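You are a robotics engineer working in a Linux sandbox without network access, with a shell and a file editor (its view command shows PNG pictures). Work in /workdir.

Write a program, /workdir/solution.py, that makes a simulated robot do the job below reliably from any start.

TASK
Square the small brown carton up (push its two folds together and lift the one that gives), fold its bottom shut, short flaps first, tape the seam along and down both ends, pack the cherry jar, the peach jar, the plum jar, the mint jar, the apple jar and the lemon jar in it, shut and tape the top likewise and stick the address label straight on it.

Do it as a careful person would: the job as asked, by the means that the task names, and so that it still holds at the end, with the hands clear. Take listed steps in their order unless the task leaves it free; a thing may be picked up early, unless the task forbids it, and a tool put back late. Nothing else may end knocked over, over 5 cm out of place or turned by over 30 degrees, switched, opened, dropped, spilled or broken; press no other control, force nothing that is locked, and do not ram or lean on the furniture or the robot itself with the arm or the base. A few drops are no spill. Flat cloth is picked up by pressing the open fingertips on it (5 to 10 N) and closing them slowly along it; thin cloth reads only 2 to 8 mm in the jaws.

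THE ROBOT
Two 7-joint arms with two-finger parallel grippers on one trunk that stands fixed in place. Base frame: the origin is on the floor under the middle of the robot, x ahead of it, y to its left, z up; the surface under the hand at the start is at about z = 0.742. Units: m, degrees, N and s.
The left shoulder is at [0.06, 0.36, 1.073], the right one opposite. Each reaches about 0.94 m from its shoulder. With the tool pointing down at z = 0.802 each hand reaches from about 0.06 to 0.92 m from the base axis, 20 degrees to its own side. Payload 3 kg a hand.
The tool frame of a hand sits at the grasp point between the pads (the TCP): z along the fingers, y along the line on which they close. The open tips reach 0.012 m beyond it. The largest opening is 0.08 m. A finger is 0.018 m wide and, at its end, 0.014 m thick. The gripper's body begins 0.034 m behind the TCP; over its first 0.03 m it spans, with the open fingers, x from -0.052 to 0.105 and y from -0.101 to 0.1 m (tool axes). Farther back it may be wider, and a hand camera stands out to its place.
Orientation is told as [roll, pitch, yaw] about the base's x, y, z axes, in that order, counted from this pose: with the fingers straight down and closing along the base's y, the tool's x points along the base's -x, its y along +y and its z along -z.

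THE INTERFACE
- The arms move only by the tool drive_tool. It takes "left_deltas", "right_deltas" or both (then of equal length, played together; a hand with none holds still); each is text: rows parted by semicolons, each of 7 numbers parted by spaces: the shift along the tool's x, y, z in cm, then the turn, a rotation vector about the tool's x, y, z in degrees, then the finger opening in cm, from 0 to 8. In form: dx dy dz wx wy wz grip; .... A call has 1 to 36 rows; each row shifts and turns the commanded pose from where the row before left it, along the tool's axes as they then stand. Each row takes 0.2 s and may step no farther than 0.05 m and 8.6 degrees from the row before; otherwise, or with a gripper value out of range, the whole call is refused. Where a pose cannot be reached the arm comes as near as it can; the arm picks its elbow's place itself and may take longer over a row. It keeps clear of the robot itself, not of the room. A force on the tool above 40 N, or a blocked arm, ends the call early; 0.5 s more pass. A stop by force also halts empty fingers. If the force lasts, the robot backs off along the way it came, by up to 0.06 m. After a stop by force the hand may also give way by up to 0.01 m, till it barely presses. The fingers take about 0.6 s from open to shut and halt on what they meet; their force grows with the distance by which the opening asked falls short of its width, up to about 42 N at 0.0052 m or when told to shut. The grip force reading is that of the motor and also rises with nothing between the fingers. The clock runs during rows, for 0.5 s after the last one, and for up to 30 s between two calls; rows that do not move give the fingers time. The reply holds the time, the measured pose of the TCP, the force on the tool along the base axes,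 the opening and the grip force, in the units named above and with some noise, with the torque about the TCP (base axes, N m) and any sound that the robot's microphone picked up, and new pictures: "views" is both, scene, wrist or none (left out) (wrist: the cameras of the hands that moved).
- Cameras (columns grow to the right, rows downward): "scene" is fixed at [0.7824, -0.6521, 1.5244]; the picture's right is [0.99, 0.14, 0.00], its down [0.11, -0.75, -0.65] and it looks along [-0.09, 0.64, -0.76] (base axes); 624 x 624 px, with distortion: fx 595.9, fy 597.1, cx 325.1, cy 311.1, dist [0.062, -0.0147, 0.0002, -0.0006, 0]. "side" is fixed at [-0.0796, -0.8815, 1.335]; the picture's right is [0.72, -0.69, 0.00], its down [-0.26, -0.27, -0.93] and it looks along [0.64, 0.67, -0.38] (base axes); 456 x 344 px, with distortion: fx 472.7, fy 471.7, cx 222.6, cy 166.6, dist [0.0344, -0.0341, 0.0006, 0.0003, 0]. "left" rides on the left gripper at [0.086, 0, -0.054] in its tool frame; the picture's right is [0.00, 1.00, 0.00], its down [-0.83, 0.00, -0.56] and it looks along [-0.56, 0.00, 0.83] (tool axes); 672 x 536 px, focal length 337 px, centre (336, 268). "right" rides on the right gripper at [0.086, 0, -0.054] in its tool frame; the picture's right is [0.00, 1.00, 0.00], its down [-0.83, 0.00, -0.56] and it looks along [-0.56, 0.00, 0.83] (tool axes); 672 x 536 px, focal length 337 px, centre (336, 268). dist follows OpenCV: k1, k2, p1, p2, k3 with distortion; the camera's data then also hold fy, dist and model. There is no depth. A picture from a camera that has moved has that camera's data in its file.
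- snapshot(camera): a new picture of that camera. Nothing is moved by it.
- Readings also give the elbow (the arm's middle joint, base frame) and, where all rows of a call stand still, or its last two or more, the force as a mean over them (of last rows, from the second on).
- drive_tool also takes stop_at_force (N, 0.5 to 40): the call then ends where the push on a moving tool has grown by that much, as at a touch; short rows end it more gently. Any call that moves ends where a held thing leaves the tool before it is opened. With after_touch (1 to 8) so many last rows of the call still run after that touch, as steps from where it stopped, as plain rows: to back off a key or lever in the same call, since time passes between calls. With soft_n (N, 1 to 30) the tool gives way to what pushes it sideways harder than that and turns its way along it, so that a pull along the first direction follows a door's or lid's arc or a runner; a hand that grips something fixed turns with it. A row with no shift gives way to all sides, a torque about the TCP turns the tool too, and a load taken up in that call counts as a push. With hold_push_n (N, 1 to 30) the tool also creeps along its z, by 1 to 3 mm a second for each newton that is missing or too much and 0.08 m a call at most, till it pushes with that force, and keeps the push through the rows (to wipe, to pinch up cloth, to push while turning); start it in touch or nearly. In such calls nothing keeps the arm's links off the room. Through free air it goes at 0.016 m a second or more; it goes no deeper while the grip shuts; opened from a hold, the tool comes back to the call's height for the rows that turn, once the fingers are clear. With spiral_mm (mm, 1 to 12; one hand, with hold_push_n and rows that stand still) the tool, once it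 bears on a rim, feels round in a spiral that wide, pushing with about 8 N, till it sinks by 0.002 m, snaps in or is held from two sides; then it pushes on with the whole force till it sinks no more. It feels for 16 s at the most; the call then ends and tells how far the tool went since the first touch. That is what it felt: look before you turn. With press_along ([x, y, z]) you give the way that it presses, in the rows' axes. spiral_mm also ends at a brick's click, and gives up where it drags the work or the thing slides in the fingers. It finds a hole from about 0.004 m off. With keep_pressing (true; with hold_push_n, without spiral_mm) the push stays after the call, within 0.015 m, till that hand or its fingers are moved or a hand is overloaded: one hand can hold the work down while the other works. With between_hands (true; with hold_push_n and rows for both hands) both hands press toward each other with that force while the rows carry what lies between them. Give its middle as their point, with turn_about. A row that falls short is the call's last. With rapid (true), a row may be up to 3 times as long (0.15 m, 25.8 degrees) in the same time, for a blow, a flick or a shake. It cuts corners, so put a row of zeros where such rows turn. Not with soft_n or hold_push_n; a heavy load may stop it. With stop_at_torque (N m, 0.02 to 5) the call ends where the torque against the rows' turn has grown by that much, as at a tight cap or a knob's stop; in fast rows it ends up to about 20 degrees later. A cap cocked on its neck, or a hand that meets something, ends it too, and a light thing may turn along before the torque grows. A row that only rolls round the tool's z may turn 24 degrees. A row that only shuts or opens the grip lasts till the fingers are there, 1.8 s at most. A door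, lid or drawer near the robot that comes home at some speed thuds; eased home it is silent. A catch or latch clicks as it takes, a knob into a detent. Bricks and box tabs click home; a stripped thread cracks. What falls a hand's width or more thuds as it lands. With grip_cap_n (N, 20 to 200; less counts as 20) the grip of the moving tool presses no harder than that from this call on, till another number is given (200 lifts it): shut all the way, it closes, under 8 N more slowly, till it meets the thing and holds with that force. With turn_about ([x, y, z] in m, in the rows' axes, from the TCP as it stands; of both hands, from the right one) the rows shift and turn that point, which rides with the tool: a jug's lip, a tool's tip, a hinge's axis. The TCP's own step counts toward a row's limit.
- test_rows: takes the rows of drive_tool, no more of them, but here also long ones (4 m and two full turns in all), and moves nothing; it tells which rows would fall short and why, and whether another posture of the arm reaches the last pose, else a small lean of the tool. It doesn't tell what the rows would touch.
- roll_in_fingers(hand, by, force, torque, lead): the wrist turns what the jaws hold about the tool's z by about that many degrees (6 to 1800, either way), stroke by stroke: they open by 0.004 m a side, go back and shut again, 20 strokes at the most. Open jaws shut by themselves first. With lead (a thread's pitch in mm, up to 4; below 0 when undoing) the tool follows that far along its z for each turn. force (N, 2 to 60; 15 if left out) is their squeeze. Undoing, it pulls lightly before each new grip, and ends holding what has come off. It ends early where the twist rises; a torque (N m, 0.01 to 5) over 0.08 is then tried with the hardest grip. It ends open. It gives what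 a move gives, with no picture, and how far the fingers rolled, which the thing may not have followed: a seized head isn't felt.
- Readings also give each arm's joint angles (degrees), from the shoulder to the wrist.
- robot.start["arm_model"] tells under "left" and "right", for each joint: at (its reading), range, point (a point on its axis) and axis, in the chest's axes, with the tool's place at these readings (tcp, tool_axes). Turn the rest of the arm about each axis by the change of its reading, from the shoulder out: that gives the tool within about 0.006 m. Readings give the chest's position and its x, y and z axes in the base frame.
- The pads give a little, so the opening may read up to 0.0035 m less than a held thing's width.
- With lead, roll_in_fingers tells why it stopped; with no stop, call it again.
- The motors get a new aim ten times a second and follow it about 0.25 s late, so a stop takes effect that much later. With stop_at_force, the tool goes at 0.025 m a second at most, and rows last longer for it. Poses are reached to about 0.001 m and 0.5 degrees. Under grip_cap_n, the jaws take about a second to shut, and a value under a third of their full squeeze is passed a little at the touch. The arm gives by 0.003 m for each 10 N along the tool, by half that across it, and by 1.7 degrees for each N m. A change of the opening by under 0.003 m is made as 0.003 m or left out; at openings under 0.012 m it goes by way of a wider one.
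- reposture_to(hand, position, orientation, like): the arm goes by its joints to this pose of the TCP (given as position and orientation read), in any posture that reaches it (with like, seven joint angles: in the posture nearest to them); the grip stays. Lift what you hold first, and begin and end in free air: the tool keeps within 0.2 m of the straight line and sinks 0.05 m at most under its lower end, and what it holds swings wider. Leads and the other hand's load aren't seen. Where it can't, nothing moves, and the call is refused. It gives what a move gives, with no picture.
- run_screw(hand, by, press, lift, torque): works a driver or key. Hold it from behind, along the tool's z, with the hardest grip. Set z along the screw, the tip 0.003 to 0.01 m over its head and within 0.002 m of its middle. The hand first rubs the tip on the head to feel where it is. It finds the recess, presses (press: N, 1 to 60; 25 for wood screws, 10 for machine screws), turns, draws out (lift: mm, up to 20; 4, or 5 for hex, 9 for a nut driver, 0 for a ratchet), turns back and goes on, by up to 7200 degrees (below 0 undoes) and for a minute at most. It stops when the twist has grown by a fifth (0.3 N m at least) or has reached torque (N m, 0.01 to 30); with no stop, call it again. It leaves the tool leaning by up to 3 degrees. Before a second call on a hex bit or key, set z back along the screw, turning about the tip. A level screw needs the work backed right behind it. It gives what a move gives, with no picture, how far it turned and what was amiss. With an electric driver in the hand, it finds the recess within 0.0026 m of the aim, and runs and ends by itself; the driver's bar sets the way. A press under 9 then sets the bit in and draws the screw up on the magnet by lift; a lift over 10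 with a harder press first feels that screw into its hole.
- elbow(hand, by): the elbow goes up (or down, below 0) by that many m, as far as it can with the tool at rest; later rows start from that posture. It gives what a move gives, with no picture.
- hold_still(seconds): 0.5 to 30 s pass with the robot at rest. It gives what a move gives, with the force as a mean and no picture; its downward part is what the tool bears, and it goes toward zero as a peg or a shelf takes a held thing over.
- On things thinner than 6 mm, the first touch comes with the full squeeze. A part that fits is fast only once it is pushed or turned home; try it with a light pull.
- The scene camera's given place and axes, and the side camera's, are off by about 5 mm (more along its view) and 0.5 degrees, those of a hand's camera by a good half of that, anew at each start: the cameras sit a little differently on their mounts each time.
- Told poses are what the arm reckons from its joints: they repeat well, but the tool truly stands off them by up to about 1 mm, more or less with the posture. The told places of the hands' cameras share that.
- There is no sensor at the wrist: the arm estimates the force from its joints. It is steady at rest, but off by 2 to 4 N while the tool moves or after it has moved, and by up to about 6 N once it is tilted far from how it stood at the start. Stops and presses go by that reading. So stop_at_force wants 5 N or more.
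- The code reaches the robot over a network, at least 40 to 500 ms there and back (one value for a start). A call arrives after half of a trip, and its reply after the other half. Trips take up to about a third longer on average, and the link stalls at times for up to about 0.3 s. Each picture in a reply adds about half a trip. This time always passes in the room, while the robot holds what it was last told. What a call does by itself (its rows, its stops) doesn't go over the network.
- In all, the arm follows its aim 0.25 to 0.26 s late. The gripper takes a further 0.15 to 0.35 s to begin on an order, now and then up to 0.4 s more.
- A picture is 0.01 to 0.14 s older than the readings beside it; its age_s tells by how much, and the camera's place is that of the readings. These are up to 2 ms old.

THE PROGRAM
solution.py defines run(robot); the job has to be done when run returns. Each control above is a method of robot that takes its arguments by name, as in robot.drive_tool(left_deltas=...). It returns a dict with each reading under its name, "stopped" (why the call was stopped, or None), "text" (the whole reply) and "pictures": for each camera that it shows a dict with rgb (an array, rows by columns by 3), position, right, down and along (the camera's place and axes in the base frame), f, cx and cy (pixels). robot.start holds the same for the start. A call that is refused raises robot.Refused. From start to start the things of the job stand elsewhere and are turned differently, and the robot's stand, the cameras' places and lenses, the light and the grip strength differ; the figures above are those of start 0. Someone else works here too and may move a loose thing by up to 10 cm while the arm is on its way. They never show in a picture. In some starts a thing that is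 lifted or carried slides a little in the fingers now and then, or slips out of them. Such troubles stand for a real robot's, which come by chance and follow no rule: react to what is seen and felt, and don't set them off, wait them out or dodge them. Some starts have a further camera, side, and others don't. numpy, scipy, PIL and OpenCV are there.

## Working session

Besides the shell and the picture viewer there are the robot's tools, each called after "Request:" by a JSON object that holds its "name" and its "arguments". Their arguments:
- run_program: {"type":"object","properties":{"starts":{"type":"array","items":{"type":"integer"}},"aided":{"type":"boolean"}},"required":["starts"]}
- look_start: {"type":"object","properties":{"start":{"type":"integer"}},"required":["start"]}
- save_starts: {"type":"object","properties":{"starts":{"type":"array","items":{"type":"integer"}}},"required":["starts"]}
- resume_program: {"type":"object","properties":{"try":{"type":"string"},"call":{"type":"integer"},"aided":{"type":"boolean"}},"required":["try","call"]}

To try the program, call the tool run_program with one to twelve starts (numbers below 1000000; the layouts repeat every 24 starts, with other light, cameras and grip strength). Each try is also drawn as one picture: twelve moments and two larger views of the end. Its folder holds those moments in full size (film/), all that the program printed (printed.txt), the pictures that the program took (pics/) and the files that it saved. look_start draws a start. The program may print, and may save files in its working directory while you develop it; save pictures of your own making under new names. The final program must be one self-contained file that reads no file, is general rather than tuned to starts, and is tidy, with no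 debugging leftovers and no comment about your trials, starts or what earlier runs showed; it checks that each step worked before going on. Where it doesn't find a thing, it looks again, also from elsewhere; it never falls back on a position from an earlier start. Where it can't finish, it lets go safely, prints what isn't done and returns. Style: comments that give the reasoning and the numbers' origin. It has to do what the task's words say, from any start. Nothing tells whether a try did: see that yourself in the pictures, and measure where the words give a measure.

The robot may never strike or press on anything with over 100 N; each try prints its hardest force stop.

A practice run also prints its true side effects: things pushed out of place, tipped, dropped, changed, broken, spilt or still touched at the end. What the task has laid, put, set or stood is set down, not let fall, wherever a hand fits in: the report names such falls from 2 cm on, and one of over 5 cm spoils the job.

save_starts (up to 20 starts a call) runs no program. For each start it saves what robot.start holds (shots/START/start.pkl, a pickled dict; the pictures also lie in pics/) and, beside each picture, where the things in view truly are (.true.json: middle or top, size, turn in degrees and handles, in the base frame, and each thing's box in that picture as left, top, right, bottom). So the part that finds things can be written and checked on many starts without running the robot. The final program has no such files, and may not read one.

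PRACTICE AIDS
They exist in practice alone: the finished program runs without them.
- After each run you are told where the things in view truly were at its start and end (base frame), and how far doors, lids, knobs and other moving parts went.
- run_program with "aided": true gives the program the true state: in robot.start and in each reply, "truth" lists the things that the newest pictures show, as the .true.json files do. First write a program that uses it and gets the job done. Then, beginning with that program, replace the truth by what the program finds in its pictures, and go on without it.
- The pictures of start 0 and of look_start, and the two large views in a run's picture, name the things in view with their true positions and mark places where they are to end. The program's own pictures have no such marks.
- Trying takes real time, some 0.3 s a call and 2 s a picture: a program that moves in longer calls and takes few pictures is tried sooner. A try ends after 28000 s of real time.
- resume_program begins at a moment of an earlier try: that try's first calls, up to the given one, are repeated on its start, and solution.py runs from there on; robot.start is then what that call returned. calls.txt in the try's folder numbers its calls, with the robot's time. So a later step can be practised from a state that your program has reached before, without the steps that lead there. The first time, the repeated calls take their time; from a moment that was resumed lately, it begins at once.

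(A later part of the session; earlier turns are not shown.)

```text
truly, parts that move: small brown carton left bottom flap turns from 90 (shut) to 0 (open) degrees: 0 at the start, 0 to 0 on the way, 0 at the end; small brown carton front bottom flap turns from 90 (shut) to 0 (open) degrees: 0 at the start, 0 to 0 on the way, 0 at the end; small brown carton right bottom flap turns from 90 (shut) to 0 (open) degrees: -0 at the start, -0 to -0 on the way, -0 at the end; small brown carton back bottom flap turns from 90 (shut) to 0 (open) degrees: 0 at the start, 0 to 0 on the way, 0 at the end; small brown carton right wall turns from 90 (shut) to 0 (open) degrees: 2 at the start, 2 to 2 on the way, 2 at the end; small brown carton left wall turns from 90 (shut) to 0 (open) degrees: 2 at the start, 2 to 2 on the way, 2 at the end; small brown carton back wall turns from 90 (shut) to 0 (open) degrees: 178 at the start, 178 to 178 on the way, 178 at the end; small brown carton left top flap turns from 90 (shut) to 0 (open) degrees: 0 at the start, 0 to 0 on the way, 0 at the end

start 18: the program ran to its end; ended at 654 s after 353 calls; force stops 1, the hardest at 40 N; side effects: gift carton left top is still touched; gift carton right top is still touched; picture: runs/058_start18/film.png
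truly, at the start (base frame, m): small brown carton middle [0.71, 0.195, 0.744], turned -90.0 degrees; cherry jar middle [0.604, 0.365, 0.77], turned 150.0 degrees; small brown carton inside top [0.67, 0.195, 0.82], turned -90.0 degrees; peach jar middle [0.727, 0.365, 0.77], turned -98.0 degrees; plum jar middle [0.809, 0.365, 0.77], turned -91.0 degrees; mint jar middle [0.887, -0.178, 0.77], turned 158.0 degrees; apple jar middle [0.645, -0.244, 0.77], turned 108.0 degrees; lemon jar middle [0.569, -0.163, 0.77], turned 123.0 degrees; address label middle [0.76, -0.245, 0.817], turned -90.0 degrees; small brown carton right bottom flap middle [0.63, 0.015, 0.746], turned to -0.0 degrees (shut 90.0, open 0.0); small brown carton back bottom flap middle [0.626, 0.045, 0.753], turned to 0.0 degrees (shut 90.0, open 0.0); small brown carton left bottom flap middle [0.63, 0.225, 0.75], turned to 0.0 degrees (shut 90.0, open 0.0); small brown carton left wall middle [0.71, 0.225, 0.75], turned to 2.0 degrees (shut 90.0, open 0.0); small brown carton front bottom flap middle [0.626, 0.195, 0.744], turned to 0.0 degrees (shut 90.0, open 0.0); small brown carton right wall middle [0.71, 0.014, 0.746], turned to 2.0 degrees (shut 90.0, open 0.0); small brown carton left top flap middle [0.79, 0.225, 0.75], turned to 0.0 degrees (shut 90.0, open 0.0)
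truly, at the end (base frame, m): small brown carton middle [0.636, -0.043, 0.789], turned -160.0 degrees; cherry jar middle [0.62, 0.006, 0.773], turned 68.0 degrees; small brown carton inside top [0.609, 0.029, 0.75], turned -160.0 degrees; peach jar middle [0.602, 0.056, 0.773], turned -151.0 degrees; plum jar middle [0.641, 0.096, 0.777], turned -72.0 degrees; mint jar middle [0.66, 0.032, 0.777], turned 113.0 degrees; apple jar middle [0.582, -0.032, 0.777], turned -58.0 degrees; lemon jar middle [0.559, 0.028, 0.777], turned -58.0 degrees; address label middle [0.76, -0.245, 0.817], turned -90.0 degrees; small brown carton front top flap middle [0.649, -0.078, 0.84], turned to -82.3 degrees (shut 90.0, open 0.0); small brown carton left top flap middle [0.675, 0.055, 0.833], turned to 86.8 degrees (shut 90.0, open 0.0); small brown carton right top flap middle [0.547, 0.005, 0.833], turned to 87.5 degrees (shut 90.0, open 0.0); small brown carton front bottom flap middle [0.622, -0.007, 0.744], turned to 90.0 degrees (shut 90.0, open 0.0); small brown carton left wall middle [0.711, 0.067, 0.789], turned to 91.5 degrees (shut 90.0, open 0.0); small brown carton left bottom flap middle [0.675, 0.055, 0.747], turned to 89.7 degrees (shut 90.0, open 0.0); small brown carton right bottom flap middle [0.547, 0.005, 0.747], turned to 89.7 degrees (shut 90.0, open 0.0)
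truly, parts that move: small brown carton right bottom flap turns from 90 (shut) to 0 (open) degrees: -0 at the start, -0 to 109.8 on the way, 89.7 at the end; small brown carton back bottom flap turns from 90 (shut) to 0 (open) degrees: 0 at the start, -148.4 to 90.3 on the way, 90.1 at the end; small brown carton left bottom flap turns from 90 (shut) to 0 (open) degrees: 0 at the start, 0 to 110.4 on the way, 89.7 at the end; small brown carton left wall turns from 90 (shut) to 0 (open) degrees: 2 at the start, 2 to 135 on the way, 91.5 at the end; small brown carton front bottom flap turns from 90 (shut) to 0 (open) degrees: 0 at the start, -149.7 to 90.3 on the way, 90 at the end; small brown carton right wall turns from 90 (shut) to 0 (open) degrees: 2 at the start, 2 to 135 on the way, 91.5 at the end; small brown carton left top flap turns from 90 (shut) to 0 (open) degrees: 0 at the start, -1.3 to 102.4 on the way, 86.8 at the end; small brown carton back wall turns from 90 (shut) to 0 (open) degrees: 178 at the start, 45 to 178 on the way, 88.5 at the end

start 19: the program ran to its end; ended at 121 s after 85 calls; force stops 0; side effects: none; picture: runs/058_start19/film.png
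truly, at the start (base frame, m): cherry jar middle [0.656, 0.253, 0.77], turned 75.0 degrees; small brown carton inside top [0.62, 0.082, 0.82], turned -93.0 degrees; peach jar middle [0.755, 0.27, 0.77], turned -137.0 degrees; plum jar middle [0.895, 0.249, 0.77], turned 172.0 degrees; mint jar middle [0.591, -0.202, 0.77], turned -74.0 degrees; apple jar middle [0.689, -0.201, 0.77], turned 47.0 degrees; lemon jar middle [0.779, -0.286, 0.77], turned -161.0 degrees; address label middle [0.892, -0.333, 0.817], turned -64.0 degrees; small brown carton left bottom flap middle [0.581, 0.114, 0.75], turned to 0.0 degrees (shut 90.0, open 0.0); small brown carton front bottom flap middle [0.576, 0.085, 0.744], turned to 0.0 degrees (shut 90.0, open 0.0); small brown carton right wall middle [0.649, -0.1, 0.746], turned to 2.0 degrees (shut 90.0, open 0.0); small brown carton right bottom flap middle [0.569, -0.095, 0.746], turned to -0.0 degrees (shut 90.0, open 0.0); small brown carton right top flap middle [0.729, -0.105, 0.746], turned to -0.0 degrees (shut 90.0, open 0.0); small brown carton back wall middle [0.651, -0.07, 0.753], turned to 178.0 degrees (shut 90.0, open 0.0); small brown carton left wall middle [0.661, 0.11, 0.75], turned to 2.0 degrees (shut 90.0, open 0.0); small brown carton back bottom flap middle [0.567, -0.065, 0.753], turned to 0.0 degrees (shut 90.0, open 0.0)
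truly, at the end (base frame, m): cherry jar middle [0.59, 0.313, 0.77], turned 80.0 degrees; small brown carton inside top [0.62, 0.082, 0.82], turned -93.0 degrees; peach jar middle [0.59, 0.383, 0.77], turned -90.0 degrees; plum jar middle [0.588, 0.456, 0.77], turned -43.0 degrees; mint jar middle [0.59, -0.308, 0.77], turned -85.0 degrees; apple jar middle [0.59, -0.378, 0.77], turned -6.0 degrees; lemon jar middle [0.779, -0.286, 0.77], turned -161.0 degrees; address label middle [0.892, -0.333, 0.817], turned -64.0 degrees; red tape gun middle [0.799, 0.43, 0.771], turned -10.0 degrees; small brown carton left bottom flap middle [0.581, 0.114, 0.75], turned to 0.0 degrees (shut 90.0, open 0.0); small brown carton left wall middle [0.661, 0.11, 0.75], turned to 2.0 degrees (shut 90.0, open 0.0); small brown carton front bottom flap middle [0.576, 0.085, 0.744], turned to 0.0 degrees (shut 90.0, open 0.0); small brown carton left top flap middle [0.741, 0.105, 0.75], turned to 0.0 degrees (shut 90.0, open 0.0); small brown carton right bottom flap middle [0.569, -0.095, 0.746], turned to -0.0 degrees (shut 90.0, open 0.0); small brown carton right wall middle [0.649, -0.1, 0.746], turned to 2.0 degrees (shut 90.0, open 0.0); small brown carton back bottom flap middle [0.567, -0.065, 0.753], turned to 0.0 degrees (shut 90.0, open 0.0)
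truly, parts that move: small brown carton left bottom flap turns from 90 (shut) to 0 (open) degrees: 0 at the start, 0 to 0 on the way, 0 at the end; small brown carton front bottom flap turns from 90 (shut) to 0 (open) degrees: 0 at the start, 0 to 0 on the way, 0 at the end; small brown carton right wall turns from 90 (shut) to 0 (open) degrees: 2 at the start, 2 to 2 on the way, 2 at the end; small brown carton right bottom flap turns from 90 (shut) to 0 (open) degrees: -0 at the start, -0 to -0 on the way, -0 at the end; small brown carton right top flap turns from 90 (shut) to 0 (open) degrees: -0 at the start, -0 to -0 on the way, -0 at the end; small brown carton back wall turns from 90 (shut) to 0 (open) degrees: 178 at the start, 178 to 178 on the way, 178 at the end; small brown carton left wall turns from 90 (shut) to 0 (open) degrees: 2 at the start, 2 to 2 on the way, 2 at the end; small brown carton back bottom flap turns from 90 (shut) to 0 (open) degrees: 0 at the start, 0 to 0 on the way, 0 at the end

start 20: the program ran to its end; ended at 228 s after 123 calls; force stops 1, the hardest at 45 N; side effects: gift carton back bottom is still touched; picture: runs/058_start20/film.png
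truly, at the start (base frame, m): cherry jar middle [0.628, 0.261, 0.77], turned 161.0 degrees; small brown carton inside top [0.679, 0.086, 0.82], turned -97.0 degrees; peach jar middle [0.729, 0.295, 0.77], turned -90.0 degrees; plum jar middle [0.823, 0.292, 0.77], turned -84.0 degrees; mint jar middle [0.674, -0.364, 0.77], turned 160.0 degrees; apple jar middle [0.633, -0.207, 0.77], turned 70.0 degrees; lemon jar middle [0.755, -0.215, 0.77], turned -62.0 degrees; address label middle [0.757, -0.335, 0.817], turned -90.0 degrees; label feeder middle [0.783, -0.335, 0.779], turned -90.0 degrees; small brown carton left bottom flap middle [0.643, 0.121, 0.75], turned to 0.0 degrees (shut 90.0, open 0.0); small brown carton front bottom flap middle [0.636, 0.091, 0.744], turned to 0.0 degrees (shut 90.0, open 0.0); small brown carton right wall middle [0.697, -0.098, 0.746], turned to 2.0 degrees (shut 90.0, open 0.0); small brown carton right bottom flap middle [0.618, -0.088, 0.746], turned to -0.0 degrees (shut 90.0, open 0.0); small brown carton back wall middle [0.701, -0.068, 0.753], turned to 178.0 degrees (shut 90.0, open 0.0); small brown carton back bottom flap middle [0.618, -0.058, 0.753], turned to 0.0 degrees (shut 90.0, open 0.0); small brown carton right top flap middle [0.777, -0.107, 0.746], turned to -0.0 degrees (shut 90.0, open 0.0)
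truly, at the end (base frame, m): small brown carton middle [0.629, -0.063, 0.863], turned 19.0 degrees; cherry jar middle [0.591, 0.232, 0.77], turned 157.0 degrees; small brown carton inside top [0.604, 0.01, 0.903], turned 19.0 degrees; peach jar middle [0.591, 0.303, 0.77], turned -128.0 degrees; plum jar middle [0.823, 0.292, 0.77], turned -84.0 degrees; mint jar middle [0.674, -0.364, 0.77], turned 160.0 degrees; apple jar middle [0.59, -0.238, 0.77], turned 68.0 degrees; lemon jar middle [0.755, -0.215, 0.77], turned -62.0 degrees; address label middle [0.757, -0.335, 0.817], turned -90.0 degrees; small brown carton back bottom flap middle [0.598, 0.048, 0.911], turned to 86.5 degrees (shut 90.0, open 0.0); small brown carton front bottom flap middle [0.641, -0.098, 0.919], turned to -74.5 degrees (shut 90.0, open 0.0); small brown carton left bottom flap middle [0.543, -0.013, 0.906], turned to 89.3 degrees (shut 90.0, open 0.0); small brown carton back wall middle [0.586, 0.084, 0.863], turned to 92.6 degrees (shut 90.0, open 0.0); small brown carton right bottom flap middle [0.672, 0.034, 0.905], turned to 89.6 degrees (shut 90.0, open 0.0); small brown carton left wall middle [0.506, -0.023, 0.863], turned to 87.4 degrees (shut 90.0, open 0.0); small brown carton right wall middle [0.709, 0.045, 0.863], turned to 87.4 degrees (shut 90.0, open 0.0)
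truly, parts that move: small brown carton left bottom flap turns from 90 (shut) to 0 (open) degrees: 0 at the start, 0 to 108.9 on the way, 89.3 at the end; small brown carton front bottom flap turns from 90 (shut) to 0 (open) degrees: 0 at the start, -147 to 0.1 on the way, -74.5 at the end; small brown carton right wall turns from 90 (shut) to 0 (open) degrees: 2 at the start, 2 to 135 on the way, 87.4 at the end; small brown carton right bottom flap turns from 90 (shut) to 0 (open) degrees: -0 at the start, -0 to 107.5 on the way, 89.6 at the end; small brown carton back wall turns from 90 (shut) to 0 (open) degrees: 178 at the start, 45 to 178 on the way, 92.6 at the end; small brown carton back bottom flap turns from 90 (shut) to 0 (open) degrees: 0 at the start, -151 to 90.3 on the way, 86.5 at the end; small brown carton right top flap turns from 90 (shut) to 0 (open) degrees: -0 at the start, -0 to -0 on the way, -0 at the end; small brown carton left wall turns from 90 (shut) to 0 (open) degrees: 2 at the start, 2 to 135 on the way, 87.4 at the end

start 21: the program ran to its end; ended at 221 s after 118 calls; force stops 1, the hardest at 40 N; side effects: gift carton right is still touched; gift carton back is still touched; gift carton left is still touched; picture: runs/058_start21/film.png
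truly, at the start (base frame, m): small brown carton middle [0.71, 0.195, 0.744], turned -90.0 degrees; cherry jar middle [0.625, 0.345, 0.77], turned -127.0 degrees; small brown carton inside top [0.67, 0.195, 0.82], turned -90.0 degrees; peach jar middle [0.727, 0.365, 0.77], turned -98.0 degrees; plum jar middle [0.809, 0.365, 0.77], turned -91.0 degrees; mint jar middle [0.622, -0.149, 0.77], turned 130.0 degrees; apple jar middle [0.613, -0.232, 0.77], turned 102.0 degrees; lemon jar middle [0.731, -0.11, 0.77], turned 94.0 degrees; address label middle [0.76, -0.245, 0.817], turned -90.0 degrees; small brown carton left bottom flap middle [0.63, 0.225, 0.75], turned to 0.0 degrees (shut 90.0, open 0.0); small brown carton front bottom flap middle [0.626, 0.195, 0.744], turned to 0.0 degrees (shut 90.0, open 0.0); label feeder middle [0.786, -0.245, 0.779], turned -90.0 degrees; small brown carton left wall middle [0.71, 0.225, 0.75], turned to 2.0 degrees (shut 90.0, open 0.0); small brown carton left top flap middle [0.79, 0.225, 0.75], turned to 0.0 degrees (shut 90.0, open 0.0); red tape gun middle [0.759, 0.499, 0.771], turned 10.0 degrees; small brown carton front top flap middle [0.794, 0.195, 0.744], turned to 0.0 degrees (shut 90.0, open 0.0)
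truly, at the end (base frame, m): small brown carton middle [0.71, 0.199, 0.744], turned -90.0 degrees; cherry jar middle [0.587, 0.513, 0.77], turned -132.0 degrees; small brown carton inside top [0.67, 0.199, 0.821], turned -90.0 degrees; peach jar middle [0.587, 0.583, 0.77], turned -67.0 degrees; plum jar middle [0.657, 0.542, 0.77], turned -75.0 degrees; mint jar middle [0.798, -0.127, 0.77], turned 149.0 degrees; apple jar middle [0.613, -0.232, 0.77], turned 102.0 degrees; lemon jar middle [0.59, -0.286, 0.77], turned 164.0 degrees; address label middle [0.76, -0.245, 0.817], turned -90.0 degrees; small brown carton back wall middle [0.71, 0.163, 0.893], turned to 104.0 degrees (shut 90.0, open 0.0); small brown carton left wall middle [0.71, 0.288, 0.819], turned to 76.0 degrees (shut 90.0, open 0.0); small brown carton right wall middle [0.71, 0.074, 0.818], turned to 76.0 degrees (shut 90.0, open 0.0); small brown carton back bottom flap middle [0.626, 0.163, 0.893], turned to -0.0 degrees (shut 90.0, open 0.0); small brown carton back top flap middle [0.794, 0.163, 0.893], turned to 0.0 degrees (shut 90.0, open 0.0); small brown carton left bottom flap middle [0.63, 0.288, 0.819], turned to 0.0 degrees (shut 90.0, open 0.0); small brown carton left top flap middle [0.79, 0.287, 0.819], turned to 0.0 degrees (shut 90.0, open 0.0)
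truly, parts that move: small brown carton left bottom flap turns from 90 (shut) to 0 (open) degrees: 0 at the start, 0 to 0 on the way, 0 at the end; small brown carton front bottom flap turns from 90 (shut) to 0 (open) degrees: 0 at the start, 0 to 0 on the way, 0 at the end; small brown carton left wall turns from 90 (shut) to 0 (open) degrees: 2 at the start, 2 to 88.4 on the way, 76 at the end; small brown carton left top flap turns from 90 (shut) to 0 (open) degrees: 0 at the start, 0 to 0 on the way, 0 at the end; small brown carton front top flap turns from 90 (shut) to 0 (open) degrees: 0 at the start, 0 to 0 on the way, 0 at the end; small brown carton right wall turns from 90 (shut) to 0 (open) degrees: 2 at the start, 2 to 88.4 on the way, 76 at the end; small brown carton right bottom flap turns from 90 (shut) to 0 (open) degrees: -0 at the start, -0 to -0 on the way, -0 at the end; small brown carton back wall turns from 90 (shut) to 0 (open) degrees: 178 at the start, 91.6 to 178 on the way, 104 at the end

start 22: the program ran to its end; ended at 280 s after 136 calls; force stops 1, the hardest at 40 N; side effects: gift carton back bottom is still touched; picture: runs/058_start22/film.png
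truly, at the start (base frame, m): cherry jar middle [0.606, 0.252, 0.77], turned -53.0 degrees; small brown carton inside top [0.677, 0.097, 0.82], turned -91.0 degrees; peach jar middle [0.68, 0.242, 0.77], turned -95.0 degrees; plum jar middle [0.764, 0.249, 0.77], turned 76.0 degrees; mint jar middle [0.665, -0.329, 0.77], turned -163.0 degrees; apple jar middle [0.703, -0.209, 0.77], turned -83.0 degrees; lemon jar middle [0.633, -0.226, 0.77], turned -171.0 degrees; address label middle [0.841, -0.287, 0.817], turned -96.0 degrees; small brown carton left bottom flap middle [0.638, 0.128, 0.75], turned to 0.0 degrees (shut 90.0, open 0.0); small brown carton front bottom flap middle [0.633, 0.098, 0.744], turned to 0.0 degrees (shut 90.0, open 0.0); small brown carton left wall middle [0.718, 0.126, 0.75], turned to 2.0 degrees (shut 90.0, open 0.0); small brown carton right bottom flap middle [0.634, -0.082, 0.746], turned to -0.0 degrees (shut 90.0, open 0.0); small brown carton back bottom flap middle [0.63, -0.052, 0.753], turned to 0.0 degrees (shut 90.0, open 0.0); small brown carton right wall middle [0.714, -0.084, 0.746], turned to 2.0 degrees (shut 90.0, open 0.0); label feeder middle [0.867, -0.289, 0.779], turned -96.0 degrees; small brown carton back wall middle [0.714, -0.054, 0.753], turned to 178.0 degrees (shut 90.0, open 0.0)
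truly, at the end (base frame, m): small brown carton middle [0.63, -0.06, 0.863], turned 19.0 degrees; cherry jar middle [0.592, 0.313, 0.77], turned -47.0 degrees; small brown carton inside top [0.606, 0.013, 0.903], turned 19.0 degrees; peach jar middle [0.592, 0.483, 0.77], turned -26.0 degrees; plum jar middle [0.661, 0.482, 0.77], turned 126.0 degrees; mint jar middle [0.665, -0.329, 0.77], turned -163.0 degrees; apple jar middle [0.589, -0.288, 0.77], turned -89.0 degrees; lemon jar middle [0.633, -0.226, 0.77], turned -171.0 degrees; address label middle [0.841, -0.287, 0.817], turned -96.0 degrees; small brown carton back bottom flap middle [0.6, 0.052, 0.911], turned to 87.3 degrees (shut 90.0, open 0.0); small brown carton front bottom flap middle [0.642, -0.095, 0.918], turned to -77.2 degrees (shut 90.0, open 0.0); small brown carton left bottom flap middle [0.544, -0.009, 0.906], turned to 89.4 degrees (shut 90.0, open 0.0); small brown carton back wall middle [0.588, 0.088, 0.863], turned to 92.6 degrees (shut 90.0, open 0.0); small brown carton right bottom flap middle [0.674, 0.038, 0.905], turned to 89.6 degrees (shut 90.0, open 0.0); small brown carton left wall middle [0.508, -0.019, 0.863], turned to 87.4 degrees (shut 90.0, open 0.0); small brown carton right wall middle [0.71, 0.048, 0.863], turned to 87.4 degrees (shut 90.0, open 0.0)
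truly, parts that move: small brown carton left bottom flap turns from 90 (shut) to 0 (open) degrees: 0 at the start, 0 to 110.1 on the way, 89.4 at the end; small brown carton front bottom flap turns from 90 (shut) to 0 (open) degrees: 0 at the start, -148.3 to 0 on the way, -77.2 at the end; small brown carton left wall turns from 90 (shut) to 0 (open) degrees: 2 at the start, 2 to 135 on the way, 87.4 at the end; small brown carton right bottom flap turns from 90 (shut) to 0 (open) degrees: -0 at the start, -0 to 109 on the way, 89.6 at the end; small brown carton back bottom flap turns from 90 (shut) to 0 (open) degrees: 0 at the start, -151 to 90.3 on the way, 87.3 at the end; small brown carton right wall turns from 90 (shut) to 0 (open) degrees: 2 at the start, 2 to 135 on the way, 87.4 at the end; small brown carton back wall turns from 90 (shut) to 0 (open) degrees: 178 at the start, 45 to 178 on the way, 92.6 at the end; small brown carton left top flap turns from 90 (shut) to 0 (open) degrees: 0 at the start, -1.3 to 0 on the way, -1.3 at the end

start 23: the program ran to its end; ended at 291 s after 161 calls; force stops 0; side effects: gift carton is still touched; gift carton back bottom is still touched; gift carton front bottom is still touched; gift gun is still touched; picture: runs/058_start23/film.png
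truly, at the start (base frame, m): small brown carton middle [0.71, 0.095, 0.744], turned -90.0 degrees; cherry jar middle [0.607, 0.237, 0.77], turned -176.0 degrees; small brown carton inside top [0.67, 0.095, 0.82], turned -90.0 degrees; peach jar middle [0.727, 0.265, 0.77], turned -98.0 degrees; plum jar middle [0.809, 0.265, 0.77], turned -91.0 degrees; mint jar middle [0.635, -0.288, 0.77], turned -60.0 degrees; apple jar middle [0.727, -0.23, 0.77], turned -77.0 degrees; lemon jar middle [0.809, -0.23, 0.77], turned -100.0 degrees; address label middle [0.76, -0.345, 0.817], turned -90.0 degrees; label feeder middle [0.786, -0.345, 0.779], turned -90.0 degrees; small brown carton right bottom flap middle [0.63, -0.085, 0.746], turned to -0.0 degrees (shut 90.0, open 0.0); small brown carton right wall middle [0.71, -0.086, 0.746], turned to 2.0 degrees (shut 90.0, open 0.0); small brown carton back bottom flap middle [0.626, -0.055, 0.753], turned to 0.0 degrees (shut 90.0, open 0.0); small brown carton back wall middle [0.71, -0.055, 0.753], turned to 178.0 degrees (shut 90.0, open 0.0); small brown carton left bottom flap middle [0.63, 0.125, 0.75], turned to 0.0 degrees (shut 90.0, open 0.0); small brown carton right top flap middle [0.79, -0.085, 0.746], turned to -0.0 degrees (shut 90.0, open 0.0)
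truly, at the end (base frame, m): small brown carton middle [0.631, -0.057, 0.863], turned 19.0 degrees; cherry jar middle [0.591, 0.411, 0.77], turned -173.0 degrees; small brown carton inside top [0.606, 0.015, 0.903], turned 19.0 degrees; peach jar middle [0.591, 0.481, 0.77], turned -47.0 degrees; plum jar middle [0.661, 0.451, 0.77], turned -75.0 degrees; mint jar middle [0.635, -0.288, 0.77], turned -60.0 degrees; apple jar middle [0.59, -0.228, 0.77], turned -156.0 degrees; lemon jar middle [0.809, -0.23, 0.77], turned -100.0 degrees; address label middle [0.76, -0.345, 0.817], turned -90.0 degrees; small brown carton right bottom flap middle [0.672, 0.039, 0.905], turned to 90.0 degrees (shut 90.0, open 0.0); small brown carton back bottom flap middle [0.597, 0.053, 0.909], turned to 90.3 degrees (shut 90.0, open 0.0); small brown carton front bottom flap middle [0.619, -0.021, 0.909], turned to 90.3 degrees (shut 90.0, open 0.0); red tape gun middle [0.455, -0.06, 1.041], turned -74.0 degrees; small brown carton right wall middle [0.709, 0.051, 0.863], turned to 88.7 degrees (shut 90.0, open 0.0); small brown carton left bottom flap middle [0.543, -0.007, 0.905], turned to 90.0 degrees (shut 90.0, open 0.0); small brown carton back wall middle [0.584, 0.089, 0.863], turned to 91.3 degrees (shut 90.0, open 0.0)
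truly, parts that move: small brown carton right bottom flap turns from 90 (shut) to 0 (open) degrees: -0 at the start, -0 to 111.1 on the way, 90 at the end; small brown carton right wall turns from 90 (shut) to 0 (open) degrees: 2 at the start, 2 to 135 on the way, 88.7 at the end; small brown carton back bottom flap turns from 90 (shut) to 0 (open) degrees: 0 at the start, -150.7 to 90.3 on the way, 90.3 at the end; small brown carton back wall turns from 90 (shut) to 0 (open) degrees: 178 at the start, 45 to 178 on the way, 91.3 at the end; small brown carton left bottom flap turns from 90 (shut) to 0 (open) degrees: 0 at the start, 0 to 108.3 on the way, 90 at the end; small brown carton right top flap turns from 90 (shut) to 0 (open) degrees: -0 at the start, -0 to 0.8 on the way, 0.8 at the end; small brown carton left wall turns from 90 (shut) to 0 (open) degrees: 2 at the start, 2 to 135 on the way, 88.7 at the end; small brown carton left top flap turns from 90 (shut) to 0 (open) degrees: 0 at the start, 0 to 0 on the way, 0 at the end
```

```bash
cd /workdir; for s in $(seq 12 23); do cp runs/058_start$s/ck1.pkl v/lay$s.pkl; done; ./L -s 058 "TROUBLE|CRASH|END"
```

```text
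# 058_start12
== TROUBLE stopped in row 12 (right hand): the force on the tool passed its limit at 40 N (the readings are from after th ['stick_label:1405', 'go:525', 'together:549', 'note:522']
# 058_start13
== TROUBLE stopped in row 3 (left hand): the force on the tool passed its limit at 40 N (the readings are from after the  ['<lambda>:1422', 'fold_shut:1159', 'go:525', 'together:549', 'note:522']
# 058_start14
== TROUBLE the tape does not take ['tape:1229']
# 058_start15
== TROUBLE the tape does not take ['tape:1229']
# 058_start16
== TROUBLE the tape does not take ['tape:1229']
# 058_start17
== TROUBLE stopped in row 4 (left hand): the held thing left the tool; the commanded pose is now the measured one ['square_up:1022', 'clear_the_table:938', 'set_aside:1007', 'swing_to:963', 'go:525', 'together:549', 'note:522']
# 058_start18
== TROUBLE stopped in row 10 (right hand): the force on the tool passed its limit at 40 N (the readings are from after th ['<lambda>:1427', 'fold_shut:1153', 'go:525', 'together:549', 'note:522']
# 058_start19
== TROUBLE left hand out of reach, approached as far as the arm can: row 7 (row 7: joint 2, 7 at its end (1 is at the sho ['square_up:1023', 'look_at_lying:876', 'together:549', 'note:522']
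# 058_start20
== TROUBLE stopped in row 3 (left hand): the force on the tool passed its limit at 45 N (the readings are from after the  ['<lambda>:1422', 'fold_shut:1159', 'go:525', 'together:549', 'note:522']
# 058_start21
== TROUBLE stopped in row 6 (right hand): the force on the tool passed its limit at 40 N (the readings are from after the ['square_up:1026', 'open_by_folds:1053', 'follow:1037', 'both:528', 'together:549', 'note:522']
# 058_start22
== TROUBLE stopped in row 3 (left hand): the force on the tool passed its limit at 40 N (the readings are from after the  ['<lambda>:1422', 'fold_shut:1159', 'go:525', 'together:549', 'note:522']
# 058_start23
== TROUBLE the tape does not take ['tape:1229']
```

```bash
cd /workdir; for s in 17 19 21; do echo "#### $s"; tail -14 runs/058_start$s/log.txt | sed -E "s/0\.([0-9]{3})/.\1/g" | cut -c1-260; done
```

```text
#### 17
40 withdraw:802  |r .588,-.229,.980 lag -0.6,-0.1,0.3 F -1,-1,0 g63.8 q8,6,6,126,-1,49,0 
41 withdraw:804 RP |r .521,-.359,1.070 lag 0.6,0.8,0.0 F -1,-1,1 g63.8 q1,-15,-1,135,-0,60,0 
42 take_jar:968  |l .520,.367,1.070 lag -0.2,0.5,-0.7 F -2,-1,-0 g64.1 q-3,-15,2,135,0,60,-1 
43 swing_to:963  |l .741,.275,.931 lag -0.4,0.5,-1.2 F -2,1,-1 g64.1 q3,33,5,93,-4,55,2 
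44 take_jar:977  |l .740,.275,.857 lag -1.0,0.6,-1.3 F -1,0,1 g64.1 q3,39,5,94,-4,47,2 
  JARS pea 0.8,1.2
46 take_jar:982  |l .740,.274,.789 lag -1.6,-0.1,-1.4 F -1,-1,-1 g64.1 q4,46,4,93,-5,41,3 
47 take_jar:983  |l .740,.274,.789 lag -1.6,-0.1,-1.3 F -1,-1,-0 g46.1 q4,46,4,93,-5,41,3 
48 take_jar:986  |l .741,.275,.808 lag -1.0,0.4,-1.5 F -1,-1,-3 g46.1 q3,44,4,94,-4,43,2 
49 set_aside:1006  |l .741,.275,.878 lag -1.3,0.5,-2.1 F -0,0,-2 g46.1 q3,37,5,94,-4,49,2 
50 swing_to:963  |l .656,.300,.878 lag 67.0,-20.6,-1.5 F -1,-0,0 g17.3 q-2,24,8,117,-6,40,-17 STOP stopped in row 4 (left hand): the held thing left the tool; the commanded pose is now the measured one
== TROUBLE stopped in row 4 (left hand): the held thing left the tool; the commanded pose is now the measured one ['square_up:1022', 'clear_the_table:938', 'set_aside:1007', 'swing_to:963', 'go:525', 'together:549', 'note:522']
    TRUTH box .7090 .0285 .7480 psi 82.4 age 11 ctn [.719, .103, .744] y-98.0 t0 lebo 0 frbo 0 babo 0 lewa 2 bawa 178 leto 0 frto 0
    cherr .589,.251,.770 peach .719,.331,.770 plum  .837,.290,.770 mint  .673,-.331,.770 apple .586,-.229,.770 lemon .797,-.214,.770 addre .836,-.332,.817 y-91.0 t0 red t .728,.390,.771 y13.0 t0
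#### 19
74 take_jar:982  |l .893,.251,.791 lag 0.8,1.6,0.7 F -3,2,-0 g64.0 q-0,69,12,58,0,32,-28 
75 take_jar:983  |l .893,.251,.791 lag 0.7,1.6,0.8 F -3,1,-1 g45.6 q-0,69,12,58,0,32,-28 
76 take_jar:986  |l .893,.250,.811 lag 0.5,1.5,0.7 F -2,1,-4 g45.6 q-1,66,12,60,0,32,-28 
77 set_aside:1006  |l .893,.250,.880 lag 0.3,1.1,0.2 F -2,1,-4 g45.6 q-1,59,12,64,0,36,-27 
78 swing_to:963  |l .589,.453,.881 lag -0.3,0.6,1.2 F -0,2,-4 g45.6 q52,34,-57,124,8,46,106 
79 set_aside:1009  |l .589,.454,.811 lag 0.2,1.2,0.8 F -0,-0,-2 g45.6 q45,41,-49,123,13,39,105 
80 set_aside:1010  |l .589,.454,.792 lag 0.1,1.2,2.0 F -1,1,1 g45.6 q43,44,-47,122,14,38,105 
81 set_aside:1011  |l .589,.454,.790 lag -0.0,1.2,-0.1 F -1,1,-3 g63.6 q43,44,-46,122,15,37,105 
82 set_aside:1012  |l .589,.454,.932 lag 0.3,1.0,0.2 F 0,-0,-3 g63.6 q57,29,-64,123,4,52,107 
83 look_at_lying:875  |l .589,.454,.932 lag 0.1,1.0,-0.2 F 0,-0,-2 g63.6 q57,29,-64,123,4,52,107 |r .520,-.360,1.070 lag 0.0,-0.1,0.4 F 0,-1,-0 g64.4 q0,-15,0,135,-0,60,0 
84 look_at_lying:876  |l .611,.363,.948 lag -51.2,208.3,-34.4 F -0,-0,-2 g79.6 q68,99,-104,107,74,109,118 |r .563,-.291,1.040 lag -81.5,-126.3,57.8 F 0,-2,1 g80.0 q4,-5,3,130,7,55,4 left hand out of reach, approached as far as the arm can: row 7 (row 7: joint 
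== TROUBLE left hand out of reach, approached as far as the arm can: row 7 (row 7: joint 2, 7 at its end (1 is at the sho ['square_up:1023', 'look_at_lying:876', 'together:549', 'note:522']
    TRUTH box .6550 .0050 .7480 psi 86.7 age 0 ctn [.659, 0.08, .744] y-93.0 t0 lebo 0 frbo 0 riwa 2 ribo -0 lewa 2 babo 0 leto 0
    cherr .590,.313,.770 peach .590,.383,.770 plum  .588,.456,.770 mint  .590,-.308,.770 apple .590,-.378,.770 lemon .779,-.286,.770 addre .892,-.333,.817 y-64.0 t0 red t .703,.429,.771 y-10.0 t0
#### 21
107 look_at_lying:875  |l .709,.315,.931 lag -0.1,-0.2,1.4 F 0,-0,-2 g0.0 q-14,28,19,104,-6,50,-84 |r .708,-.036,.928 lag -0.3,-1.5,-2.0 F -1,0,-0 g79.6 q16,37,10,89,10,49,18 
108 look_at_lying:876  |l .709,.267,.984 lag 0.4,-0.3,2.0 F 0,0,-1 g79.8 q-9,24,19,100,-9,57,-76 |r .708,-.053,.980 lag 0.0,-0.8,-2.0 F -2,1,-2 g79.6 q14,32,10,89,10,54,17 
  JARS min 0.6,-0.2
  LOC find_lying:865 lying_outline .7086 .1161 -0.0 [3.8] share 0.73
      TRUTH box .7100 .1165 .7480 psi -90.0 age 0 ctn [0.71, .192, .744] y-90.0 t0 lebo 0 lewa 2 leto 0 riwa 2 ribo -0 bawa 178 rito -0
112 open_by_folds:1040  |l .709,.320,.775 lag 0.4,-1.2,2.3 F 0,-1,0 g0.0 q-11,44,15,102,-11,35,-82 |r .708,-.044,.788 lag -0.3,-0.8,-1.2 F -1,-1,-0 g79.6 q16,50,10,88,10,37,14 
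113 open_by_folds:1041  |l .709,.320,.760 lag 0.3,-1.2,2.3 F -0,-2,-0 g0.0 q-11,46,14,102,-11,34,-82 |r .708,-.044,.772 lag -0.7,-1.0,-2.0 F 0,1,1 g79.6 q16,52,10,87,10,36,14 
114 open_by_folds:1042  |l .710,.304,.759 lag 1.0,9.8,1.4 F 2,18,-1 g0.0 q-9,46,14,101,-12,34,-79 |r .710,-.028,.771 lag 1.9,-11.9,-2.9 F -1,-20,1 g80.0 q18,54,9,84,9,37,16 
115 open_by_folds:1047  |l .709,.304,.759 lag 0.1,2.0,0.6 F 2,3,-2 g0.0 q-6,46,11,101,-14,34,-76 |r .709,-.005,.850 lag 0.6,-4.4,-2.1 F -0,-4,1 g80.0 q19,47,10,84,9,43,19 
116 open_by_folds:1052  |l .711,.350,.764 lag 1.9,5.3,5.9 F -0,13,8 g0.0 q-11,45,12,102,-13,34,-82 |r .710,.121,.917 lag 1.4,-4.4,3.8 F -2,-8,9 g80.0 q30,56,8,57,5,59,32 
117 open_by_folds:1053  |l .709,.344,.760 lag 0.4,36.5,2.1 F -0,3,2 g0.0 q-10,45,11,102,-14,34,-80 |r .709,.093,.912 lag 0.1,115.1,91.8 F 0,-0,1 g80.0 q27,52,9,66,6,55,29 STOP stopped in row 6 (right hand): the force on the tool passed its limit at 40 N (the r
== TROUBLE stopped in row 6 (right hand): the force on the tool passed its limit at 40 N (the readings are from after the ['square_up:1026', 'open_by_folds:1053', 'follow:1037', 'both:528', 'together:549', 'note:522']
    TRUTH box .7100 .1810 .8185 psi -90.0 age 0 ctn [0.71, .199, .744] y-90.0 t0 lebo 0 lewa 76 leto 0 riwa 76 ribo -0 bawa 104 babo -0 rito -0 bato 0
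    cherr .587,.513,.770 peach .587,.583,.770 plum  .657,.542,.770 mint  .798,-.127,.770 apple .613,-.232,.770 lemon .590,-.286,.770 addre .760,-.245,.817 y-90.0 t0 red t .670,.465,.771 y10.0 t0
```

```bash
cd /workdir; for s in 13 20 22 15; do echo "#### $s"; Q=1 ./C 058_start$s "STEP 4" "/STEP 5/" | grep -v "^== TROU"; done
```

```text
#### 13
== STEP 4 fold the bottom shut (call 102, t 203)
103 :1141 RP |r .477,-.029,1.072 lag 0.2,-0.4,0.2 g79.7 
104 :1142 RP |l .746,.076,1.072 lag 0.4,-0.3,0.2 g80.0 
105 :1143  |l .745,.076,.972 lag -0.8,0.1,0.3 g31.9 |r .476,-.028,.972 lag -0.2,0.8,-0.2 g31.9 
106 :1144  |l .668,.038,.907 lag 0.6,-0.2,2.8 g0.0 |r .558,.006,.907 lag 0.4,1.5,2.9 g0.0 
107 :1145  |l .702,.049,1.066 lag 0.2,0.4,0.4 g0.0 |r .523,-.006,1.063 lag -0.1,0.5,-0.5 g0.0 
108 :898  |l .569,.144,1.059 lag -0.3,-0.0,0.4 g80.0 |r .656,-.101,1.059 lag -0.0,0.7,0.4 g79.7 
  LOC find_box:887 top_outline .6125 .0201 19.5 [-81.1 -81.    1.6] share 0.70
      TRUTH box .6130 .0205 .8630 psi 19.4 age 0 ctn [.639, -.051, .863] y19.0 t90 lebo 61 lewa 90 frbo -82 ribo 61 babo -83 frto 1 riwa 90 bato 1 bawa 90
112 :1152  |l .526,.202,1.059 lag -0.5,-0.4,0.3 g80.0 |r .635,-.045,1.024 lag -0.8,0.6,0.7 g79.7 
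113 :1153  |r .637,-.045,.924 lag 1.2,0.9,7.3 g80.0 
114 :1158  |l .526,.185,.915 lag -1.1,-1.1,0.3 g80.0 
115 :1159  |l .577,.045,.925 lag -0.5,-0.5,6.3 g80.0 
116 :1156  |r .642,-.064,.974 lag -0.9,0.8,0.6 g79.7 
117 :1158  |r .708,-.142,.916 lag 0.3,0.6,1.3 g79.7 
118 :1159  |r .703,-.124,.915 lag 47.6,-129.7,-6.6 g79.7 STOP row 3 (left hand): the force on the tool passed its limit at 40 N (the readings are from after the stop); the commanded pose is now the me
    TRUTH box .6155 .0145 .8630 psi 20.0 age 0 ctn [.641, -.058, .863] y20.0 t90 lebo 90 lewa 89 frbo -75 ribo 90 babo 87 leto -1 frto 2 riwa 89 bato -0 bawa 91
#### 20
== STEP 4 fold the bottom shut (call 106, t 190)
107 :1141 RP |r .476,-.028,1.072 lag -0.3,-0.5,0.4 g79.9 
108 :1142 RP |l .745,.078,1.071 lag 0.3,-0.0,-0.7 g79.9 
109 :1143  |l .744,.077,.973 lag -1.0,-0.8,1.1 g0.0 |r .477,-.028,.972 lag 0.2,0.0,0.2 g0.0 
110 :1144  |l .667,.041,.908 lag -0.0,-1.0,3.7 g0.0 |r .559,.006,.906 lag 0.8,1.6,2.1 g0.0 
111 :1145  |l .701,.051,1.067 lag -0.3,0.3,1.3 g0.0 |r .523,-.005,1.063 lag -0.0,0.6,-0.5 g0.0 
112 :898  |l .567,.144,1.060 lag -0.8,-0.8,1.2 g79.7 |r .657,-.099,1.058 lag 0.5,0.2,-0.2 g79.9 
  LOC find_box:887 top_outline .6122 .0213 18.3 [-82.2 -85.4   1.4] share 0.77
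      TRUTH box .6110 .0205 .8630 psi 18.3 age 0 ctn [.635, -.053, .863] y18.0 t90 lebo 61 frbo -81 riwa 89 ribo 60 bawa 91 babo -84 lewa 89
116 :1152  |l .530,.204,1.059 lag -0.7,-0.7,0.9 g79.7 |r .635,-.045,1.024 lag 0.5,0.0,0.4 g79.9 
117 :1153  |r .635,-.044,.922 lag 0.9,1.1,5.8 g79.9 
118 :1158  |l .529,.188,.913 lag -1.3,-1.4,0.6 g79.7 
119 :1159  |l .577,.047,.925 lag -0.6,0.2,6.2 g79.7 
120 :1156  |r .641,-.064,.973 lag 0.5,0.2,0.0 g79.9 
121 :1158  |r .704,-.144,.909 lag 0.3,0.3,-0.3 g79.9 
122 :1159  |r .699,-.127,.910 lag 44.3,-132.4,-11.4 g79.9 STOP row 3 (left hand): the force on the tool passed its limit at 45 N (the readings are from after the stop); the commanded pose is now the m
    TRUTH box .6075 .0110 .8630 psi 18.5 age 0 ctn [.629, -.063, .863] y19.0 t90 lebo 89 frbo -74 riwa 87 ribo 90 bawa 93 babo 86 lewa 87
#### 22
== STEP 4 fold the bottom shut (call 119, t 238)
120 :1141 RP |r .475,-.030,1.072 lag 0.1,-0.3,-0.4 g79.6 
121 :1142 RP |l .745,.072,1.072 lag 0.1,0.5,-0.3 g80.0 
122 :1143  |l .745,.071,.973 lag -0.5,0.0,0.8 g0.0 |r .475,-.029,.973 lag -0.3,0.9,0.4 g0.0 
123 :1144  |l .666,.039,.907 lag 0.2,-0.4,2.7 g0.0 |r .558,-.001,.905 lag 0.1,1.2,1.6 g0.0 
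124 :1145  |l .701,.046,1.066 lag 0.4,-0.4,0.5 g0.0 |r .523,-.010,1.064 lag 0.5,-0.1,0.1 g0.0 
125 :898  |l .567,.140,1.059 lag -0.7,-1.1,0.5 g79.7 |r .656,-.103,1.059 lag 0.1,0.7,0.4 g80.0 
  LOC find_box:887 top_outline .6117 .0215 18.9 [-82.3 -86.1   3. ] share 0.78
      TRUTH box .6110 .0205 .8630 psi 18.9 age 0 ctn [.633, -.053, .863] y19.0 t90 lebo 62 frbo -82 lewa 88 ribo 61 babo -84 riwa 88 bawa 92
129 :1152  |l .527,.202,1.060 lag -0.5,-2.0,1.8 g79.7 |r .634,-.045,1.024 lag -0.3,0.3,0.5 g80.0 
130 :1153  |r .634,-.044,.923 lag -0.2,1.0,6.4 g79.7 
131 :1158  |l .526,.189,.914 lag -1.5,-0.2,0.7 g79.7 
132 :1159  |l .576,.048,.925 lag -0.4,0.8,6.2 g79.7 
133 :1156  |r .640,-.063,.974 lag -0.8,1.0,0.5 g80.0 
134 :1158  |r .705,-.142,.908 lag -0.2,1.0,0.4 g80.0 
135 :1159  |r .699,-.122,.910 lag 45.0,-128.6,-11.7 g80.0 STOP row 3 (left hand): the force on the tool passed its limit at 40 N (the readings are from after the stop); the commanded pose is now the m
    TRUTH box .6090 .0145 .8630 psi 18.3 age 0 ctn [0.63, -0.06, .863] y19.0 t90 lebo 89 frbo -77 lewa 87 ribo 90 babo 87 riwa 87 bawa 93
#### 15
== STEP 4 fold the bottom shut (call 151, t 240)
152 :1141 RP |r .476,-.032,1.072 lag 0.3,-0.6,0.1 g79.8 
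153 :1142 RP |l .744,.073,1.071 lag -0.3,-0.2,0.1 g79.6 
154 :1143  |l .745,.074,.971 lag 0.3,0.2,-0.7 g49.5 |r .475,-.031,.972 lag -0.5,0.9,-0.2 g37.7 
155 :1144  |l .668,.036,.907 lag 1.4,0.1,2.5 g0.0 |r .557,.004,.907 lag -0.1,1.9,2.7 g0.0 
156 :1145  |l .701,.047,1.064 lag 0.7,1.0,-0.9 g0.0 |r .522,-.009,1.064 lag -0.4,0.5,0.2 g0.0 
157 :898  |l .570,.142,1.058 lag 0.9,1.0,-0.6 g80.0 |r .654,-.103,1.059 lag -0.6,0.6,0.4 g80.0 
  LOC find_box:887 top_outline .6119 .0144 21.6 [-78.2 -84.6  -1. ] share 0.74
      TRUTH box .6125 .0125 .8630 psi 21.7 age 0 ctn [.641, -.059, .863] y22.0 t90 lebo 61 frbo -82 lewa 90 ribo 61 babo -82 riwa 90 bawa 90
161 :1152  |l .521,.192,1.058 lag 1.0,-0.7,-1.0 g80.0 |r .638,-.050,1.024 lag -0.2,0.7,1.1 g80.0 
162 :1153  |r .638,-.050,.919 lag 0.5,0.8,2.3 g79.8 
163 :1158  |l .521,.176,.917 lag 0.6,-0.6,-1.1 g80.0 
164 :1159  |l .577,.037,.926 lag 1.2,-1.1,6.7 g80.0 
165 :1156  |r .645,-.069,.975 lag -0.3,0.7,1.3 g80.0 
166 :1158  |r .713,-.145,.912 lag 0.2,0.4,2.0 g80.0 
167 :1159  |r .655,.003,.924 lag 0.1,1.5,2.4 g80.0 
168 :1164  |r .641,.022,.926 lag 2.4,-1.1,9.0 g79.6 
169 :1167  |l .532,.149,1.004 lag 1.1,-0.2,-0.8 g80.0 
170 :898  |l .565,.136,1.057 lag 0.8,0.6,-1.1 g80.0 
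  LOC find_box:887 top_outline .6241 .0109 30.2 [87.1 77.5  0. ] share 0.92
      TRUTH box .6215 .0115 .8640 psi 30.0 age 0 ctn [.658, -.056, .864] y30.0 t90 lebo 90 frbo -124 lewa 89 ribo 90 babo 90 riwa 89 bawa 91
    TRUTH box .6215 .0115 .8640 psi 30.0 age 0 ctn [.658, -.056, .864] y30.0 t90 lebo 90 frbo -124 lewa 89 ribo 90 babo 90 riwa 89 bawa 91
== STEP 5 tape the bottom (call 173, t 286)
```

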